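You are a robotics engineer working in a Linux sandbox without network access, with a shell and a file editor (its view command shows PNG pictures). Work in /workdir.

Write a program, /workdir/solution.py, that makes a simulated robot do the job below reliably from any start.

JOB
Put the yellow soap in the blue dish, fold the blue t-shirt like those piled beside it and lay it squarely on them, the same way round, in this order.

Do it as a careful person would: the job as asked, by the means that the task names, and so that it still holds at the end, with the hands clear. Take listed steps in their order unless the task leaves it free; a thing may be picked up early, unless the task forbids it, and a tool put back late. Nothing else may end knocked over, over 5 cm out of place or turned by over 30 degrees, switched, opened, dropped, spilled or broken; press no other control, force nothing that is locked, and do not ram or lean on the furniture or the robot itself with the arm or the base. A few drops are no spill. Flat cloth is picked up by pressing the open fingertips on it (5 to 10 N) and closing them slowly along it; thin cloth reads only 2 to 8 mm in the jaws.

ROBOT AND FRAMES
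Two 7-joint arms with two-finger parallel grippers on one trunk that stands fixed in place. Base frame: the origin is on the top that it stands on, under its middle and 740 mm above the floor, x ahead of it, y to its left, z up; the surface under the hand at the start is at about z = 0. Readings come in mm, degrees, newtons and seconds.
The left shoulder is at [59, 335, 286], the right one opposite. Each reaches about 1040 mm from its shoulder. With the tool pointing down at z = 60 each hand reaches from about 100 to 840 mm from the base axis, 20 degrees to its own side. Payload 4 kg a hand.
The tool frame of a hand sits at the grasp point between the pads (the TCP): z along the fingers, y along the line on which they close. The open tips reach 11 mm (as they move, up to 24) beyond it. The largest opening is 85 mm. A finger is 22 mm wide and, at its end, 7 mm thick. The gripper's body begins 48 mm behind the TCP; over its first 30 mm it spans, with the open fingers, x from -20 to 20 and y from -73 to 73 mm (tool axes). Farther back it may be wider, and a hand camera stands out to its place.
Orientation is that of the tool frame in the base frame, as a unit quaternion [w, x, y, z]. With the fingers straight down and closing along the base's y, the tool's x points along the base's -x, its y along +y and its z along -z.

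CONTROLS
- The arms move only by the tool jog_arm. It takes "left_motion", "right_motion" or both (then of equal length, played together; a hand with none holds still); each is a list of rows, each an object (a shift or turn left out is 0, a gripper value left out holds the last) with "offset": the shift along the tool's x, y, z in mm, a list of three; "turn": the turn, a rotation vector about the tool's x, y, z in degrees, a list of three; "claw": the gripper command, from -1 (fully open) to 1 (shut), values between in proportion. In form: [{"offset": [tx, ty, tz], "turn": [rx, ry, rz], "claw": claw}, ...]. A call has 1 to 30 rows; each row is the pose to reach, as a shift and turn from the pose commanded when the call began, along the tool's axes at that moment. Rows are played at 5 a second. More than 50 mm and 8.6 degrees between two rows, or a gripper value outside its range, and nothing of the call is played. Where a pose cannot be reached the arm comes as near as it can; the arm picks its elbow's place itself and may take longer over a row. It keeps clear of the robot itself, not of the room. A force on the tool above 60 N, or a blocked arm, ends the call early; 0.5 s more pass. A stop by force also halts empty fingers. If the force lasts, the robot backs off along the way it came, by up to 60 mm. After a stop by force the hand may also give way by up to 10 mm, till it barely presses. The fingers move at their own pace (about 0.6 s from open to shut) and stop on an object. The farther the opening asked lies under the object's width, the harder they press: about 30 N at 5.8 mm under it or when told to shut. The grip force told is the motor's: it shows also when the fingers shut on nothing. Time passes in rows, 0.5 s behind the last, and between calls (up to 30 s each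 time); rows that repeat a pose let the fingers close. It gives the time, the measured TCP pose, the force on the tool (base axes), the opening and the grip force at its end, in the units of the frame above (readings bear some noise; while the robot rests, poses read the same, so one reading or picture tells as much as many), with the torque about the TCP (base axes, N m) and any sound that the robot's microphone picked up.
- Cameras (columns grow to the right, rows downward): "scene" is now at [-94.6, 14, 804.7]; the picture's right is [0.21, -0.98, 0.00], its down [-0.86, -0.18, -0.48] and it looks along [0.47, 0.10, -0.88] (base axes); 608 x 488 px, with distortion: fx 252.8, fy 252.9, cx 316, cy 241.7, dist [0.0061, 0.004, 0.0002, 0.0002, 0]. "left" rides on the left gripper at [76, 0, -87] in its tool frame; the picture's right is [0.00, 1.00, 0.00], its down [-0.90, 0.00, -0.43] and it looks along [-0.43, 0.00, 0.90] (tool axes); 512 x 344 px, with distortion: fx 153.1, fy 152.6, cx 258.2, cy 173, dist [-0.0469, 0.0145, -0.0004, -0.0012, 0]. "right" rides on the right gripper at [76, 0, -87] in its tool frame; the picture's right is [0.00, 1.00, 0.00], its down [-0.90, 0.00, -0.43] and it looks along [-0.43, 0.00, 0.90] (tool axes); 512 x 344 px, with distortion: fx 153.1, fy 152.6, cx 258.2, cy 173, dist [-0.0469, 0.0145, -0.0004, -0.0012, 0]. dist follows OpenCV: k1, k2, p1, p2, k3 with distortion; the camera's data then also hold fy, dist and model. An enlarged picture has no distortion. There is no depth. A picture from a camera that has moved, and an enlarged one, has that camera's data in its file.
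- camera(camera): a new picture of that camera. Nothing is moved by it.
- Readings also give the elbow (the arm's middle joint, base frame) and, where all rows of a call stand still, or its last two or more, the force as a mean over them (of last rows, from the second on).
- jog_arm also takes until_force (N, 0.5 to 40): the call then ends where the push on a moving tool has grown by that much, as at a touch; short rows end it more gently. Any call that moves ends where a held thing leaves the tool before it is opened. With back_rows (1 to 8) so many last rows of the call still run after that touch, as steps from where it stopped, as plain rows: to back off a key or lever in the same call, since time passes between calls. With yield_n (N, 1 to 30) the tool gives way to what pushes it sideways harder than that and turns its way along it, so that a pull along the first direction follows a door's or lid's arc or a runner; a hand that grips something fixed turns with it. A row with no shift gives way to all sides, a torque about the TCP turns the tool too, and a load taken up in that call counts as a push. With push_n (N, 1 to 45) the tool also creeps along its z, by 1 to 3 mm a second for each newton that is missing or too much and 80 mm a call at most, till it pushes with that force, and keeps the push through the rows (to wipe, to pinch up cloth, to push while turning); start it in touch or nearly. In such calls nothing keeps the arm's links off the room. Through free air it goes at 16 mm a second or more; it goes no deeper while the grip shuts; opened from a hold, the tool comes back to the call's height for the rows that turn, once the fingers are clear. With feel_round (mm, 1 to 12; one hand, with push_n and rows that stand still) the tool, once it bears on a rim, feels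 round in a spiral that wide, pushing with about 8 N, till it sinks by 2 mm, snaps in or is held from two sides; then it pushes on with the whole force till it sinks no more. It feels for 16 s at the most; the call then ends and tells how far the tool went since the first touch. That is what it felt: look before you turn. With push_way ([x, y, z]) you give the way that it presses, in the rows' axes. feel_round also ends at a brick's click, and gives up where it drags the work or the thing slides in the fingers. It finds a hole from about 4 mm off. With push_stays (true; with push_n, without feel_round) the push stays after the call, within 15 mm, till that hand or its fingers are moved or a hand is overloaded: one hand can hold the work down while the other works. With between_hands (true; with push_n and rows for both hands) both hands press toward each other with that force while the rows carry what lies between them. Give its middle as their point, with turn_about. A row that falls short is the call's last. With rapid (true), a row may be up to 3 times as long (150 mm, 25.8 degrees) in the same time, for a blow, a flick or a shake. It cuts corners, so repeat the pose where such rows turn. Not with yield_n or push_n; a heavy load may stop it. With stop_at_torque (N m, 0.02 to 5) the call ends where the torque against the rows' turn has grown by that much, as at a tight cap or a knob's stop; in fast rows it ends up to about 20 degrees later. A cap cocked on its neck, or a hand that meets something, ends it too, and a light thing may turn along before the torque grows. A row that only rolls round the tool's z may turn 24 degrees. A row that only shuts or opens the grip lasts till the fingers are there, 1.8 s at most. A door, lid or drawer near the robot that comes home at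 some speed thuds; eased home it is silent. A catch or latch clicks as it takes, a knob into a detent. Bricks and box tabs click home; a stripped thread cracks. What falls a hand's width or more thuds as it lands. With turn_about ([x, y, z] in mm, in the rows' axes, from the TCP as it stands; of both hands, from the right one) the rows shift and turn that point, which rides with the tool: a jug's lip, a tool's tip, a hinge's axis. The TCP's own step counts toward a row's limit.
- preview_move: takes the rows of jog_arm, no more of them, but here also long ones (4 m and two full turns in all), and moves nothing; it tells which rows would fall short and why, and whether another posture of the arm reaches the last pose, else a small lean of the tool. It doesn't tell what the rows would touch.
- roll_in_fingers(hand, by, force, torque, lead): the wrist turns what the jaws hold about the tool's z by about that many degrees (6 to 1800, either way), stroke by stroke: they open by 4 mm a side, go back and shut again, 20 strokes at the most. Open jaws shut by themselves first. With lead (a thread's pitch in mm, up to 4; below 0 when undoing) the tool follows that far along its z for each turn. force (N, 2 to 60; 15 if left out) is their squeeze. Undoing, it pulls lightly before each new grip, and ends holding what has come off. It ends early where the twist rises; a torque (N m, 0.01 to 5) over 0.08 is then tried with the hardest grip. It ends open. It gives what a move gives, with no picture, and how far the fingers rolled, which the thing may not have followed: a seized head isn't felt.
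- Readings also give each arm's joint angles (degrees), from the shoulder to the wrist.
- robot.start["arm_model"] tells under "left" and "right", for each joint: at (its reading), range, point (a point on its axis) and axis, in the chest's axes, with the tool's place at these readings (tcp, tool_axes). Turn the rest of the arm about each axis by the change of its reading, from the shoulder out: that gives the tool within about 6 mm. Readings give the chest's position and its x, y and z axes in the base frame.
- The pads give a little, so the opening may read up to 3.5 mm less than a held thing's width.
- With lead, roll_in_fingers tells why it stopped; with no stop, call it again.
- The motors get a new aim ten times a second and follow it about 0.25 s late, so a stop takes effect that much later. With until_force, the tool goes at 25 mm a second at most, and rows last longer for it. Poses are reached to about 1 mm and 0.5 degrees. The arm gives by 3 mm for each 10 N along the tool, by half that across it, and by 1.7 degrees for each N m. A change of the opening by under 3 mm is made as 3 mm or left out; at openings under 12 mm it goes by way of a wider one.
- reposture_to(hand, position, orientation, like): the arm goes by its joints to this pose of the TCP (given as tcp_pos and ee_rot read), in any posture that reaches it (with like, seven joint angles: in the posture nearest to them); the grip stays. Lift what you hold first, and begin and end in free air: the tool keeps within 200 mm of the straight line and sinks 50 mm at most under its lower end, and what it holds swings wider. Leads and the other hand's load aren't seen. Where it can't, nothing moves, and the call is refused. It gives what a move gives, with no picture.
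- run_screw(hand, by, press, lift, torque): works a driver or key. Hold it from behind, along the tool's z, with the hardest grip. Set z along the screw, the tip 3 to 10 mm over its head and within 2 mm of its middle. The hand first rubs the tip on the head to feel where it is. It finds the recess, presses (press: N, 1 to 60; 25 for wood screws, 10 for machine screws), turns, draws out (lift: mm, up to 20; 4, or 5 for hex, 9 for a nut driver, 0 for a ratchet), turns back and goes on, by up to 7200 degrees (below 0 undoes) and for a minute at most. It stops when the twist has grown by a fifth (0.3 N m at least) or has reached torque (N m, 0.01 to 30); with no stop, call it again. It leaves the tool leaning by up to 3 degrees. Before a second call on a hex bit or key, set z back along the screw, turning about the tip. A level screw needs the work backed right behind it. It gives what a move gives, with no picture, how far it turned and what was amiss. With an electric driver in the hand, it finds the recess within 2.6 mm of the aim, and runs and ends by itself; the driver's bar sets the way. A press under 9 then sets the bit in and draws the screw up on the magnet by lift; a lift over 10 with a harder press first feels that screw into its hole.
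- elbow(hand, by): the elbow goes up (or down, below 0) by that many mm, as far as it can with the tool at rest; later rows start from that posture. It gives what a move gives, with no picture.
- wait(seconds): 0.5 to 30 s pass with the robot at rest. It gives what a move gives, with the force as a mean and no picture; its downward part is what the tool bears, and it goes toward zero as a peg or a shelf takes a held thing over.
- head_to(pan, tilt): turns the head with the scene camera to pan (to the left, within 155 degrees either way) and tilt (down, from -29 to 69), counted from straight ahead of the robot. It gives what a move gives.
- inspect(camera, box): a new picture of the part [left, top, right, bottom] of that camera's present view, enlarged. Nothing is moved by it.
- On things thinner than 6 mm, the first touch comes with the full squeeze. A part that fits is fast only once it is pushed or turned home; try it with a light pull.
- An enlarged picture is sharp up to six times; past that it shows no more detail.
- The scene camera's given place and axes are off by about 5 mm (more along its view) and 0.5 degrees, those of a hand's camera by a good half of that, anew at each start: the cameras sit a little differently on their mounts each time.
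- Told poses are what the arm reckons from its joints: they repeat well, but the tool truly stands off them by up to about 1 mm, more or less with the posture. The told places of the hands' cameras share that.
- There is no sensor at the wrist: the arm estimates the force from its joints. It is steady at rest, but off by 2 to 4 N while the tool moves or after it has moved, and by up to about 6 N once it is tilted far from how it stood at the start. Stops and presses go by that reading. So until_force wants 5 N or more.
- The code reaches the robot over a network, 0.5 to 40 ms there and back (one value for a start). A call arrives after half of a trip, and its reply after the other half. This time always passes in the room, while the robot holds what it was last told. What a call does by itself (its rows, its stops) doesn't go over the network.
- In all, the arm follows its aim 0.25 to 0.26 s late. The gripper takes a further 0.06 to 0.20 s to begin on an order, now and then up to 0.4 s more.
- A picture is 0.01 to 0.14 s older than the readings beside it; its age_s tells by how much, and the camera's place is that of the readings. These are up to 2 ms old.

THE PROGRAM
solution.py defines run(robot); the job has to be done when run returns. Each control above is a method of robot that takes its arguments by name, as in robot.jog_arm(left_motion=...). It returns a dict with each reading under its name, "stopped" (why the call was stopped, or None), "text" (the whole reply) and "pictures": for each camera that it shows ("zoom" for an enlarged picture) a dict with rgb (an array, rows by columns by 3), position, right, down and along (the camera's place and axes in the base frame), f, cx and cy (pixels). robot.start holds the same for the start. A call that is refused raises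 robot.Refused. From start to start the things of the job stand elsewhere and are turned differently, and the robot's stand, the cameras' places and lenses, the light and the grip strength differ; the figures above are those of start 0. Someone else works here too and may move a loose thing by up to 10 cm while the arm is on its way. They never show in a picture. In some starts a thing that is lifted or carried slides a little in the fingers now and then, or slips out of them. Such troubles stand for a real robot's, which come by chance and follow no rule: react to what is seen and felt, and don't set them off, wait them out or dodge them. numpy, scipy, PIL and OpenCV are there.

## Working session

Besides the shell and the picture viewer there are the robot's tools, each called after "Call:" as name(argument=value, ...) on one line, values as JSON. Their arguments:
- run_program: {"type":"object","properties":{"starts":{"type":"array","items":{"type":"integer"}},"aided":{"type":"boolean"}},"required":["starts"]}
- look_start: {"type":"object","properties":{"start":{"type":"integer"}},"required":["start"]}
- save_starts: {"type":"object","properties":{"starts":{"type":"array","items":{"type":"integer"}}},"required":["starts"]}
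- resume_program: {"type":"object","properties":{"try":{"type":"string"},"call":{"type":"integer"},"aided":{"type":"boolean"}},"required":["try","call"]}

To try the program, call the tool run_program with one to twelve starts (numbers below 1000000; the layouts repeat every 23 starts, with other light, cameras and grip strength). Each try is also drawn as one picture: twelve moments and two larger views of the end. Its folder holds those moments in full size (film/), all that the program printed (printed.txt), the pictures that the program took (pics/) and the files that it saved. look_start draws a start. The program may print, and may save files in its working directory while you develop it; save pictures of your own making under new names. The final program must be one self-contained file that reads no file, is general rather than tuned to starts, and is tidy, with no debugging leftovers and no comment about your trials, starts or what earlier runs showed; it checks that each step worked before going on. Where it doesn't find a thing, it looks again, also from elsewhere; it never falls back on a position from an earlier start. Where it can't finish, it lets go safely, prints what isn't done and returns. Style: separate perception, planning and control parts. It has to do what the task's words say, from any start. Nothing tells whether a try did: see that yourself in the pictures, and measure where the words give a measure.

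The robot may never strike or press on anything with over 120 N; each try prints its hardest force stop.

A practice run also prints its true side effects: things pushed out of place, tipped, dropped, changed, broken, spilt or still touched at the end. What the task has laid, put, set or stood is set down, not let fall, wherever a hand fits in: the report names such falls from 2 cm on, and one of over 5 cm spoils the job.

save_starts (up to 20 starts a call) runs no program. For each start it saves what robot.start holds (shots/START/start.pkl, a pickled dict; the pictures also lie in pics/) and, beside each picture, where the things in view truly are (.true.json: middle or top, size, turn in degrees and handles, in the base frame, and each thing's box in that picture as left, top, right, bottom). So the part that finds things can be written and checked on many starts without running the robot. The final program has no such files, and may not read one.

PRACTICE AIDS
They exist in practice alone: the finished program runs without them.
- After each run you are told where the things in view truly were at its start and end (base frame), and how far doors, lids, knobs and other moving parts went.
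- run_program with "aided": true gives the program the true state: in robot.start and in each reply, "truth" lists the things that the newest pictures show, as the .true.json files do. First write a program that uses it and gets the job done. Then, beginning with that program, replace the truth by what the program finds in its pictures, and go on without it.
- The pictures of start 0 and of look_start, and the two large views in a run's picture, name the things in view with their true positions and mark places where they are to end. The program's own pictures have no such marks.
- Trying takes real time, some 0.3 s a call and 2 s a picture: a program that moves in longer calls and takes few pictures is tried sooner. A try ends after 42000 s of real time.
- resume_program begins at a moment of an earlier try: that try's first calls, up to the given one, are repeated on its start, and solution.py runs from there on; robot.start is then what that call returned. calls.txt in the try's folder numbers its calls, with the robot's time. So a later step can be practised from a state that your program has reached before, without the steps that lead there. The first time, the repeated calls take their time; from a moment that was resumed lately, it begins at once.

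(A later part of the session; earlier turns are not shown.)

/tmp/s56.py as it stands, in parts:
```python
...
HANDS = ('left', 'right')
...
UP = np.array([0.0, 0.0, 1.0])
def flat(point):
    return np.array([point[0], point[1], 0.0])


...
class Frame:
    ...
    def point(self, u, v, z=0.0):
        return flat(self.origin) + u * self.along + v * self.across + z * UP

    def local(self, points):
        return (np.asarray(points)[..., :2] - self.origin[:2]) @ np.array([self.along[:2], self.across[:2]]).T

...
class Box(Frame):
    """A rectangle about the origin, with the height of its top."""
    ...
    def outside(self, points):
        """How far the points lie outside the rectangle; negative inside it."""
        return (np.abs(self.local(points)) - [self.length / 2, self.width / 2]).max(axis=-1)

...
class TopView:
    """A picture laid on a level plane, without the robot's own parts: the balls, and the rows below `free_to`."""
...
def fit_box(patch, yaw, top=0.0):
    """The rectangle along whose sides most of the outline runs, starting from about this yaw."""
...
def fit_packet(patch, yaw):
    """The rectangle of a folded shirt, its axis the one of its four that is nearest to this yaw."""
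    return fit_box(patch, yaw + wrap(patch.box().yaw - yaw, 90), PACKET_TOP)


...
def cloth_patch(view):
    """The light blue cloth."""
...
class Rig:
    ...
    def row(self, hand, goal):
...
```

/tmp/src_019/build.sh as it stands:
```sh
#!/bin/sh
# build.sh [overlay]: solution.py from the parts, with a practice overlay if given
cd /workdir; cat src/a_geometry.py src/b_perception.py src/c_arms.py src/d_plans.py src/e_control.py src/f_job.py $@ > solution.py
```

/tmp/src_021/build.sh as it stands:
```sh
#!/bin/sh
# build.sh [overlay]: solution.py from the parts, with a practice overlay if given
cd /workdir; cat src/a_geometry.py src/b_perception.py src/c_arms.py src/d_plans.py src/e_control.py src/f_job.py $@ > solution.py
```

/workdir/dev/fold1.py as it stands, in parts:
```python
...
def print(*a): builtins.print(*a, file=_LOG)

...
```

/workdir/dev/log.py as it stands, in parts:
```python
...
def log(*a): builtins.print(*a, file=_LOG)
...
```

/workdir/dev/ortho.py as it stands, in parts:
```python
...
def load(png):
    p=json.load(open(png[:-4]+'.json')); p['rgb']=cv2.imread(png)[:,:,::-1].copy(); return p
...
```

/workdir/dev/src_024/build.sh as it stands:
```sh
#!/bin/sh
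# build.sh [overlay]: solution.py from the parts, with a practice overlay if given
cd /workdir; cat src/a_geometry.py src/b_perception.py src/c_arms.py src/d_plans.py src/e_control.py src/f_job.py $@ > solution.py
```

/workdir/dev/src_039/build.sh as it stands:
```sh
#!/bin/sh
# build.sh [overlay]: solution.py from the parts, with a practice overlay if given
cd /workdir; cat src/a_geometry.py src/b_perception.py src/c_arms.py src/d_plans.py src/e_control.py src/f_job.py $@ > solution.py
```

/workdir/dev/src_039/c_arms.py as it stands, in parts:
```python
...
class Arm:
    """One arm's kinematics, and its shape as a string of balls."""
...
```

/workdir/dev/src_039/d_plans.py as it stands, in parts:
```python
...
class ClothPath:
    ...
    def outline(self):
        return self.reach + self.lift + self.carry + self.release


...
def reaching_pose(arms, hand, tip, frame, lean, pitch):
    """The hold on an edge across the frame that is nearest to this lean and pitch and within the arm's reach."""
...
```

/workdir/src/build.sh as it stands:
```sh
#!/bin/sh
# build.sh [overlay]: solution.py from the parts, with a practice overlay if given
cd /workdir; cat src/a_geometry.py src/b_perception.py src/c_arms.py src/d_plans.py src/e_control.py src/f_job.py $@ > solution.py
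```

```bash
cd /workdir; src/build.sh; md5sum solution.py
for s in 69 12 63 36 73 74 10 8 65 0 2 16; do echo $s $(grep -hE 'VARIANT|STATE|Error' runs/040_start$s/log.txt) $(cat runs/040_start$s/printed.txt); done | cut -c1-260
python dev/chk2.py 040 69 12 63 36 73 74 10 8 65 0 2 16; python dev/fin.py 040 69 12 63 36 73 74 10 8 65 0 2 16
```

```text
61bda1872c78b4026f533b48ea2b79f8  solution.py
69 VARIANT 24.0 28.0 STATE hang tips [-133, 70, 306] [-133, -71, 306] centre [-140, -2, 214] neck [-166, -13, 98] own [-138, -57, 80] [-126, 47, 92] [-164, -49, 174] [-131, 55, 164] top 326.0
12 VARIANT 24.0 28.0 STATE hang tips [-131, 75, 304] [-133, -75, 303] centre [-139, 3, 201] neck [-168, 4, 72] own [-142, -63, 83] [-128, 56, 94] [-160, -48, 160] [-134, 57, 134] top 322.0
63 VARIANT 24.0 28.0 STATE hang tips [-130, 70, 304] [-131, -71, 305] centre [-132, 1, 206] neck [-163, 18, 79] own [-130, -55, 88] [-129, 42, 92] [-152, -56, 169] [-135, 52, 143] top 324.0
36 VARIANT 47.0 28.0 STATE hang tips [-131, 57, 306] [-131, -57, 306] centre [-137, 0, 206] neck [-163, -8, 80] own [-141, -61, 82] [-124, 46, 97] [-155, -41, 168] [-128, 42, 144] top 326.0
73 VARIANT 47.0 28.0 STATE hang tips [-133, 51, 310] [-133, -51, 310] centre [-137, -1, 213] neck [-156, -6, 90] own [-136, -53, 80] [-127, 37, 96] [-156, -48, 179] [-131, 55, 166] top 332.0
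74 VARIANT 47.0 28.0 STATE hang tips [-130, 50, 301] [-130, -52, 300] centre [-127, -2, 206] neck [-139, 5, 71] own [-116, -66, 91] [-120, 41, 93] [-144, -46, 164] [-123, 56, 160] top 324.0
10 VARIANT 47.0 28.0 STATE hang tips [-132, 49, 306] [-132, -50, 305] centre [-137, -2, 211] neck [-155, 1, 80] own [-126, -35, 97] [-121, 44, 99] [-160, -59, 168] [-129, 52, 155] top 329.0
8 VARIANT 47.0 28.0 STATE hang tips [-132, 48, 308] [-135, -50, 307] centre [-134, 0, 212] neck [-150, 6, 89] own [-130, -34, 81] [-126, 37, 84] [-151, -73, 184] [-127, 66, 178] top 328.0
65 VARIANT 56.0 36.0 STATE hang tips [-127, 37, 299] [-128, -38, 297] centre [-133, 5, 201] neck [-152, 3, 67] own [-125, -24, 82] [-123, 25, 97] [-154, -37, 159] [-131, 90, 162] top 320.0
0 VARIANT 56.0 36.0 STATE hang tips [-133, 42, 303] [-131, -42, 302] centre [-139, 0, 206] neck [-154, -9, 82] own [-137, -42, 81] [-127, 51, 93] [-165, -56, 186] [-128, 49, 146] top 324.0
2 VARIANT 56.0 36.0 STATE hang tips [-132, 42, 309] [-133, -42, 308] centre [-137, 4, 214] neck [-163, 3, 92] own [-137, -31, 84] [-124, 41, 93] [-157, -43, 176] [-129, 69, 180] top 328.0
16 VARIANT 56.0 36.0 STATE hang tips [-135, 45, 311] [-134, -42, 310] centre [-143, 1, 212] neck [-164, -22, 92] own [-148, -36, 89] [-142, 68, 85] [-163, -46, 170] [-141, 58, 166] top 328.0
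69 pile [236, 214] low [0, 1] high [5, -3] size [6, -4] fit [231, 197] [-1, -12] yaw 1 stick 9 None
12 pile [238, 216] low [-15, -7] high [8, 6] size [23, 13] fit [250, 214] [15, 2] yaw 0 stick 9 None
63 pile [239, 218] low [-8, -6] high [6, 7] size [14, 14] fit [239, 213] [3, 0] yaw -5 stick 14 None
36 pile [242, 218] low [-10, -10] high [3, 2] size [14, 13] fit [246, 217] [8, 3] yaw 2 stick 8 None
73 pile [237, 215] low [-14, 0] high [11, -3] size [25, -2] fit [247, 204] [14, -7] yaw 1 stick 6 None
74 pile [253, 228] low [7, -28] high [-8, 11] size [-15, 39] fit [202, 243] [-15, 51] yaw 11 stick 14 it does not lie the same way round as the others
10 pile [234, 214] low [-12, 5] high [13, 6] size [25, 1] fit [250, 202] [18, -8] yaw -5 stick 10 None
8 pile [237, 218] low [-10, 7] high [6, -2] size [17, -9] fit [243, 194] [9, -18] yaw -2 stick 11 None
65 pile [236, 217] low [-13, 15] high [5, -7] size [18, -23] fit [241, 189] [9, -21] yaw -1 stick 4 None
0 pile [233, 215] low [-10, -3] high [3, -1] size [14, 3] fit [237, 205] [7, -4] yaw 0 stick 10 None
2 pile [236, 213] low [-7, 9] high [7, 4] size [14, -5] fit [239, 200] [6, -10] yaw 0 stick 5 None
16 pile [240, 217] low [-4, -8] high [7, -3] size [11, 5] fit [239, 212] [2, -1] yaw 3 stick 6 None
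```

View /workdir/dev/m.png

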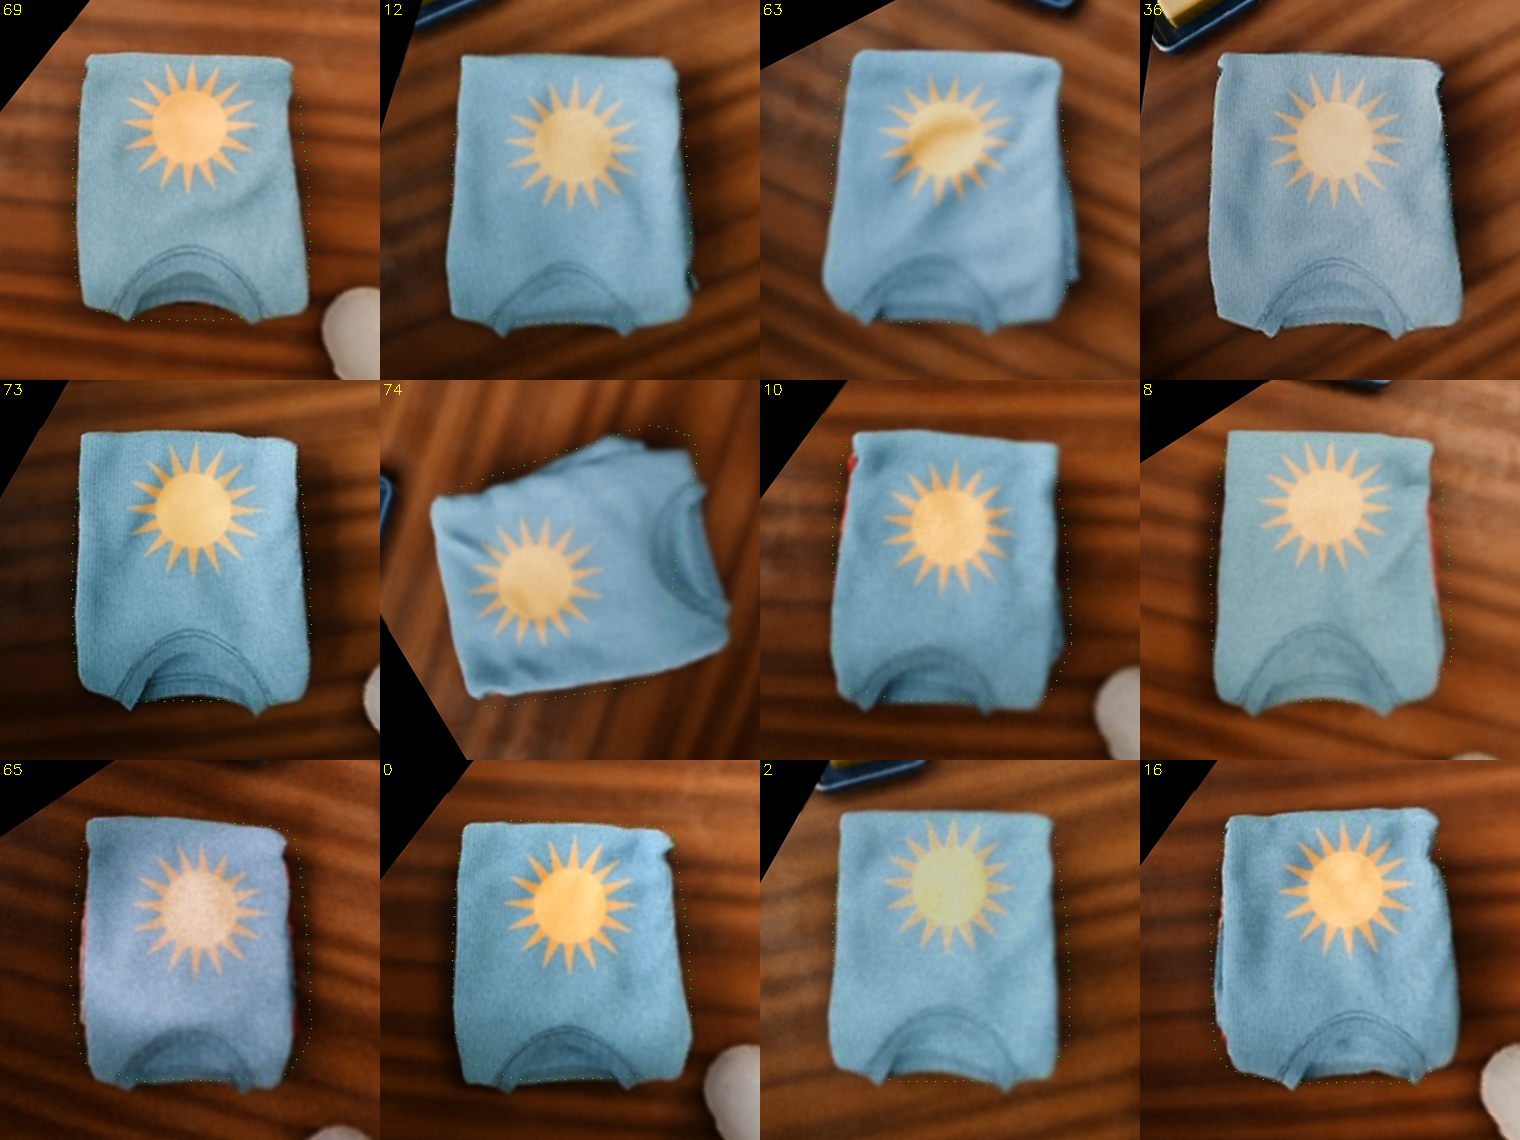

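```bash
cd /workdir; cat > dev/reg.py <<'EOF'
"""reg.py RUN...: table of the aided lays, and regressions"""
import sys, glob, pickle, re
sys.path.insert(0,'/workdir/dev')
from cl import *
exec(open('/workdir/src/c_arms.py').read()+open('/workdir/src/d_plans.py').read())
st=pickle.load(open('/workdir/shots/0/start.pkl','rb')); arms={h:Arm(st,h) for h in HANDS}
rows=[]
for run in sys.argv[1:]:
  for d in sorted(glob.glob(f'/workdir/runs/{run}_start*')):
    fs=sorted(glob.glob(d+'/cloth*.pkl'),key=lambda f:int(f.split('cloth')[-1][:-4]))
    D=[pickle.load(open(f,'rb')) for f in fs]; k=[i for i,x in enumerate(D) if x['height']>40]
    if not k or k[0]!=5: continue
    R=dict(run=int(run),start=int(d.split('start')[-1]),margin=36.)
    if int(run)>=40: R['margin']=float(re.search(r'VARIANT (\S+)',open(d+'/log.txt').read())[1])
    pi=D[5]['truth']['folded red t-shirt']; P=Box(flat(pi['centre']),pi['yaw']-90,233,210,41); R['yaw']=P.yaw
    for j,n in ((2,'S'),(4,'T'),(5,'P')):
        t=D[j]['truth']['blue t-shirt']; patch=cloth_patch(TopView(D[j]['picture'],D[j]['balls'],D[j]['height']))
        F=P if j==5 else fit_box(patch,3) if j==2 else fit_packet(patch,0); O=F.local(np.array(t['own_corners'])); ne=F.local(np.array(t['neck']))
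        s=-1 if j<4 else 1; o=F.local(patch.outline)
        def sides(u):
            m=np.abs(o[:,0]-u)<12; return np.array([o[m&(o[:,1]>0),1].mean(),o[m&(o[:,1]<0),1].mean()])
        R.update({'hem'+n:s*O[:2,1].mean(),'neck'+n:s*ne[1],'gap'+n:abs(O[0,1]-O[1,1]),'rel'+n:s*(O[:2,1].mean()-ne[1])})
        if j==4: R['wT']=np.ptp(sides(-80)); R['wTc']=np.ptp(sides(60))
        if j==5:
            b=fit_packet(patch,P.yaw); R.update(stick=b.outside(patch.outline[b.local(patch.outline)[:,0]>-b.length/2]).max(),skew=b.yaw-P.yaw,wc=np.ptp(sides(-60)),wf=np.ptp(sides(80)),mid=sides(-60).mean(),top=t['top_z'],necku=ne[0])
            R['flare']=R['wc']-R['wf']; R['off']=ne[1]-R['mid']
    p=reaching_pose(arms,'right',P.point(-130,R['margin']-97,276),P,28,0).rotation.apply(UP); R['pitch']=math.degrees(math.atan2(-p@P.along,-p[2]))
    rows.append(R)
X={k:np.array([r[k] for r in rows]) for k in rows[0]}; pickle.dump(X,open('/tmp/reg.pkl','wb'))
keys='start margin yaw pitch wT wf wc flare gapT gapP relT relP neckP off skew stick top necku'.split(); print(*[f'{k:>6}' for k in keys])
for r in sorted(rows,key=lambda r:(r['run'],r['margin'])):
    if r['run']>=40: print(*[f'{r[k]:6.0f}' for k in keys])
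for mg in np.unique(X['margin']): m=X['margin']==mg; print(*[f'{X[k][m].mean():6.0f}' for k in keys],'n',m.sum())
def fit(y,*xs):
    A=np.c_[np.ones(len(rows)),np.array([X[x]-X[x].mean() for x in xs]).T]; c,*_=np.linalg.lstsq(A,X[y],rcond=None); e=X[y]-A@c; sd=e.std(ddof=A.shape[1]); se=sd*np.sqrt(np.diag(np.linalg.inv(A.T@A)))
    print(y,f'{c[0]:.1f} sd {X[y].std():.1f}->{sd:.1f}',*[f'{x} {a:.2f}±{b:.2f}' for x,a,b in zip(xs,c[1:],se[1:])])
for y in ('relP','neckP','hemP','off','skew'): fit(y,'neckT','hemT','pitch','margin')
for y in ('gapP','flare','wc','wf','top','stick'): fit(y,'wT','margin','pitch')
EOF
python dev/reg.py 022 023 027 029 040; python dev/cl.py 040 4 380 170 -1 74 63 10 16
```

```text
 start margin    yaw  pitch     wT     wf     wc  flare   gapT   gapP   relT   relP  neckP    off   skew  stick    top  necku
    12     24    -23     42    196    202    222     20     49    135      2    -11      7      6     -1     10     77   -127
    63     24     23      4    187    192    228     36     48    134     -1    -31     22     23     -6     14     76   -124
    69     24      5     70    188    187    203     16     34    114      9     -5      5      4     -1      8     82   -104
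    10     47      1     60    191    193    212     19     36     85    -10    -16     23     17     -6     10     82   -124
    36     47    -30     46    207    202    224     22     50    127     15    -12     -1      2      0      8     79   -123
    73     47     -8     36    197    197    207     10     40    103     13     -5     -0     -1     -0      6     77   -117
    74     47     32     -2    194    186    215     28     37    104     -1    -17      9     11     -3     15     82   -123
     8     47     14     10    191    185    206     21     40    106     -4     -8     14      9     -3     12     75   -116
     0     56      4     70    199    194    214     20     53    109      6     -8      6      6     -1      9     82   -125
    16     56     -6     42    195    192    218     25     39    115     12     24    -21    -12      2      6     79   -113
     2     56    -14     28    198    190    206     16     39     84     10     -5      9      2     -1      5     81   -112
    65     56     15     12    186    178    191     12     18     61     19     -9      7      3     -1      4     80   -126
    48     24      2     39    190    194    218     24     43    128      3    -16     11     11     -3     11     78   -118 n 3
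    49     36      5     31    200    198    215     17     49    115      5     -1     -2     -1     -0      7     82   -117 n 48
    40     47      2     30    196    193    213     20     41    105      3    -12      9      8     -2     10     79   -121 n 5
    21     56     -0     38    195    189    207     18     37     92     12      1      0     -0     -0      6     80   -119 n 4
relP -2.7 sd 14.1->11.9 neckT -1.42±0.29 hemT 0.62±0.37 pitch 0.04±0.07 margin -0.12±0.24
neckP -0.4 sd 11.9->9.5 neckT 1.42±0.24 hemT -0.13±0.30 pitch 0.06±0.05 margin 0.25±0.19
hemP -3.1 sd 8.8->8.5 neckT 0.00±0.21 hemT 0.49±0.27 pitch 0.10±0.05 margin 0.13±0.17
off 0.2 sd 9.5->7.2 neckT 1.24±0.18 hemT 0.01±0.23 pitch 0.03±0.04 margin 0.16±0.15
skew -0.5 sd 2.5->2.2 neckT -0.27±0.05 hemT -0.01±0.07 pitch -0.02±0.01 margin -0.04±0.04
gapP 113.2 sd 19.7->16.8 wT 1.09±0.39 margin -1.02±0.34 pitch 0.21±0.10
flare 17.8 sd 7.6->7.9 wT -0.08±0.18 margin -0.03±0.16 pitch 0.03±0.05
wc 214.5 sd 11.1->9.5 wT 0.89±0.22 margin -0.28±0.19 pitch 0.07±0.06
wf 196.7 sd 7.9->5.1 wT 0.97±0.12 margin -0.25±0.10 pitch 0.03±0.03
top 81.6 sd 3.3->3.3 wT 0.01±0.08 margin -0.05±0.07 pitch 0.00±0.02
stick 7.3 sd 2.7->2.8 wT -0.06±0.06 margin -0.03±0.06 pitch 0.02±0.02
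```

View /workdir/dev/m.png

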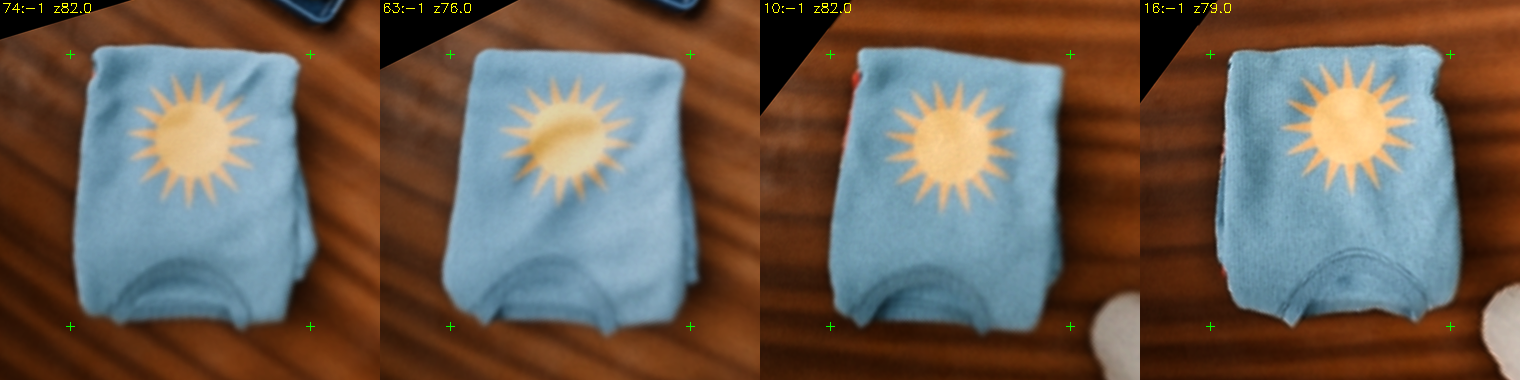

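```bash
cd /workdir; grep -E "push_n" runs/040_start63/log.txt | tail -1; tail -22 runs/040_start63/log.txt | cut -c1-200 | head -12; cat > dev/reg2.py <<'EOF'
"""reg2.py: pinch readings against the offset between the layers"""
import re, pickle, numpy as np
X=pickle.load(open('/tmp/reg.pkl','rb')); A=[]
pat=r'L\[(.*?)\] F\[(.*?)\] w=(\S+) g=(\S+) R\[(.*?)\] F\[(.*?)\] w=(\S+) g=(\S+)'
for run,s in zip(X['run'],X['start']):
    L=[l for l in open(f'/workdir/runs/{run:03d}_start{s}/log.txt') if re.search(pat,l)]; k=max(i for i,l in enumerate(L) if 'push_n' in l); row=[]
    for l in (L[k-1],L[k],L[k+1],L[k+2]):
        g=re.search(pat,l).groups(); row.append([*eval(g[0]),*eval(g[1]),float(g[2]),float(g[3]),*eval(g[4]),*eval(g[5]),float(g[6]),float(g[7])])
    A.append(row)
A=np.array(A); Y={}
for n,j in (('pinch',1),('lift',2),('end',3)): Y.update({f'wL{n}':A[:,j,6],f'wR{n}':A[:,j,14],f'dw{n}':A[:,j,6]-A[:,j,14]})
Y.update(zL=A[:,1,2],zR=A[:,1,10],dz=A[:,1,2]-A[:,1,10],fzL=A[:,1,5],fzR=A[:,1,13],fxL=A[:,1,3],fxR=A[:,1,11],fyL=A[:,2,4],fyR=A[:,2,12],gL=A[:,1,7],gR=A[:,1,15],
         mvL=A[:,1,0]-A[:,0,0],mvR=A[:,1,8]-A[:,0,8],myR=A[:,1,9]-A[:,0,9],pyaw=np.degrees(np.arctan2(A[:,0,8]-A[:,0,0],A[:,0,1]-A[:,0,9])))
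print(*[f'{k} {v.mean():.1f}±{v.std():.1f}' for k,v in Y.items()],sep=' | ')
def resid(y,*xs):
    M=np.c_[np.ones(len(A)),np.array([X[x] for x in xs]).T]; return X[y]-M@np.linalg.lstsq(M,X[y],rcond=None)[0]
for n,y in (('rel',resid('relP','neckT','hemT')),('neck',resid('neckP','neckT')),('hem',resid('hemP','hemT')),('gap',resid('gapP','wT','margin')),('flare',X['flare']),('stick',X['stick']),('necku',X['necku'])):
    print(n,f'{y.std():.1f}',*[f'{k}:{c:.2f}' for k,v in {**Y,**{k:X[k] for k in ('yaw','pitch','wT','wTc','gapT','neckS','hemS','necku','run')}}.items() if abs(c:=np.corrcoef(y,v)[0,1])>0.24])
print('neck/hem residuals',np.corrcoef(resid('neckP','neckT'),resid('hemP','hemT'))[0,1])
EOF
python dev/reg2.py
```

```text
110 jog t=317.1 real=2850 L[352, 177, 32] F[-3, -1, 6] w=6.9 g=18.7 R[344, 31, 32] F[-6, 0, 6] w=6.4 g=18.4 E287 push_n 
103 rep t=289.4 real=2535 L[216, 522, 294] F[0, 0, -1] w=85.3 g=0.0 E103 
SEEN pile [247, 551] [22, 236, 213] truth {'centre': [247, 552, 31], 'size': [215, 244, 21], 'yaw': 113, 'tilt': 0, 'foot_top_z': [21, 41]}
105 jog t=297.1 real=2556 L[328, 179, 131] F[0, 0, -2] w=54.5 g=0.1 E91 
106 rep t=302.7 real=2570 L[328, 179, 132] F[-1, 2, -4] w=54.5 g=0.2 E192 
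107 jog t=307.5 real=2582 R[324, 29, 136] F[0, -2, -2] w=54.5 g=0.1 E192 
108 rep t=312.0 real=2595 R[321, 29, 135] F[0, -1, 0] w=54.5 g=0.1 E192 
109 jog t=313.6 real=2618 L[329, 179, 32] F[-2, -1, 0] w=54.5 g=0.0 R[322, 29, 34] F[-2, -1, -2] w=54.5 g=0.5 E277 
110 jog t=317.1 real=2850 L[352, 177, 32] F[-3, -1, 6] w=6.9 g=18.7 R[344, 31, 32] F[-6, 0, 6] w=6.4 g=18.4 E287 push_n 
111 jog t=318.1 real=2913 L[356, 177, 51] F[-2, -4, -3] w=6.9 g=18.1 R[350, 24, 48] F[-2, 1, 0] w=6.4 g=17.0 E274 
112 jog t=322.0 real=3109 L[298, 400, 327] F[0, -4, -2] w=6.4 g=18.4 R[322, 249, 323] F[-2, 0, -1] w=6.0 g=16.5 E3 
113 jog t=325.7 real=3288 L[100, 567, 328] F[0, -4, -1] w=6.4 g=17.9 R[160, 424, 324] F[-2, 1, -1] w=5.2 g=40.5 E8 
STATE hang tips [-130, 70, 304] [-131, -71, 305] centre [-132, 1, 206] neck [-163, 18, 79] own [-130, -55, 88] [-129, 42, 92] [-152, -56, 169] [-135, 52, 143] top 324.0
wLpinch 7.7±0.6 | wRpinch 7.8±0.6 | dwpinch -0.1±0.8 | wLlift 7.2±0.4 | wRlift 7.3±0.5 | dwlift -0.1±0.7 | wLend 7.1±0.5 | wRend 7.1±0.5 | dwend -0.0±0.7 | zL 32.0±0.5 | zR 32.9±0.7 | dz -0.8±0.8 | fzL 7.4±1.1 | fzR 8.0±1.2 | fxL -2.5±1.1 | fxR -2.7±1.3 | fyL -1.4±1.3 | fyR 1.6±1.5 | gL 17.6±4.9 | gR 17.1±4.6 | mvL 24.6±0.9 | mvR 24.1±0.9 | myR 1.6±1.5 | pyaw -2.8±1.1
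rel 11.4 dwpinch:-0.26 wRlift:0.35 dwlift:-0.34 wRend:0.31 dwend:-0.31 fxR:0.41 gR:0.44 run:-0.25
neck 9.4 fxR:-0.40 gL:0.29 gR:-0.42
hem 8.5 wRpinch:0.33 dwpinch:-0.26 wRlift:0.29 wRend:0.26 pitch:0.27
gap 16.9 fyL:0.25 fyR:-0.24 gR:-0.46 yaw:-0.35 pitch:0.26 gapT:0.33 necku:-0.33
flare 7.6 wTc:0.36 hemS:-0.25
stick 2.7 myR:-0.31 wTc:0.28
necku 6.8 wRlift:0.25 fzR:0.28 gL:0.46 gR:0.34 necku:1.00
neck/hem residuals 0.19005981910442346
```

```bash
cd /workdir; python - <<'EOF'
import cv2,numpy as np
ims=[]
for s in (63,74,16,73,10,65):
    a=cv2.imread(f'runs/040_start{s}/v_hang.png'); b=cv2.imread(f'runs/040_start{s}/v_hangR.png')
    a=cv2.resize(a,(344,344)); im=np.hstack([a,b[:,56:456]]); cv2.putText(im,str(s),(2,16),0,.6,(0,255,255),2); ims.append(im)
cv2.imwrite('dev/m.png',np.vstack([np.hstack(ims[i:i+2]) for i in (0,2,4)]))
EOF
```

```text
(no output)
```

View /workdir/dev/m.png

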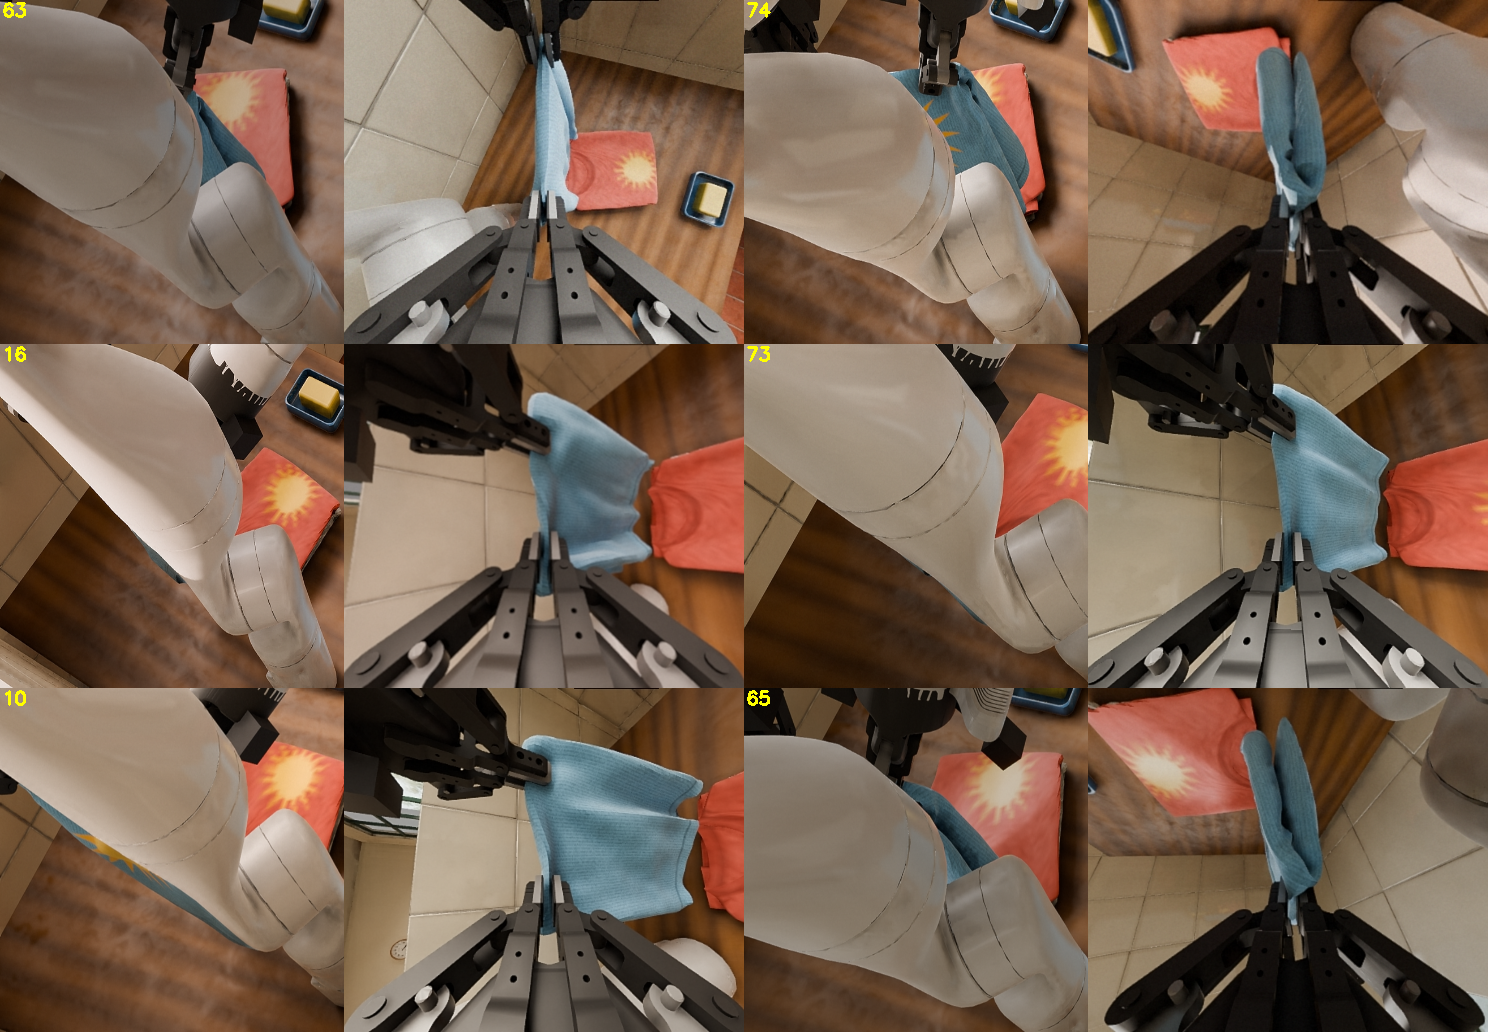

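```bash
cd /workdir; md5sum solution.py dev/solution_039.py; wc -l solution.py; ls src; cat src/build.sh
```

```text
61bda1872c78b4026f533b48ea2b79f8  solution.py
61bda1872c78b4026f533b48ea2b79f8  dev/solution_039.py
1273 solution.py
a_geometry.py
b_perception.py
build.sh
c_arms.py
d_plans.py
e_control.py
f_job.py
#!/bin/sh
# build.sh [overlay]: solution.py from the parts, with a practice overlay if given
cd /workdir; cat src/a_geometry.py src/b_perception.py src/c_arms.py src/d_plans.py src/e_control.py src/f_job.py $@ > solution.py
```

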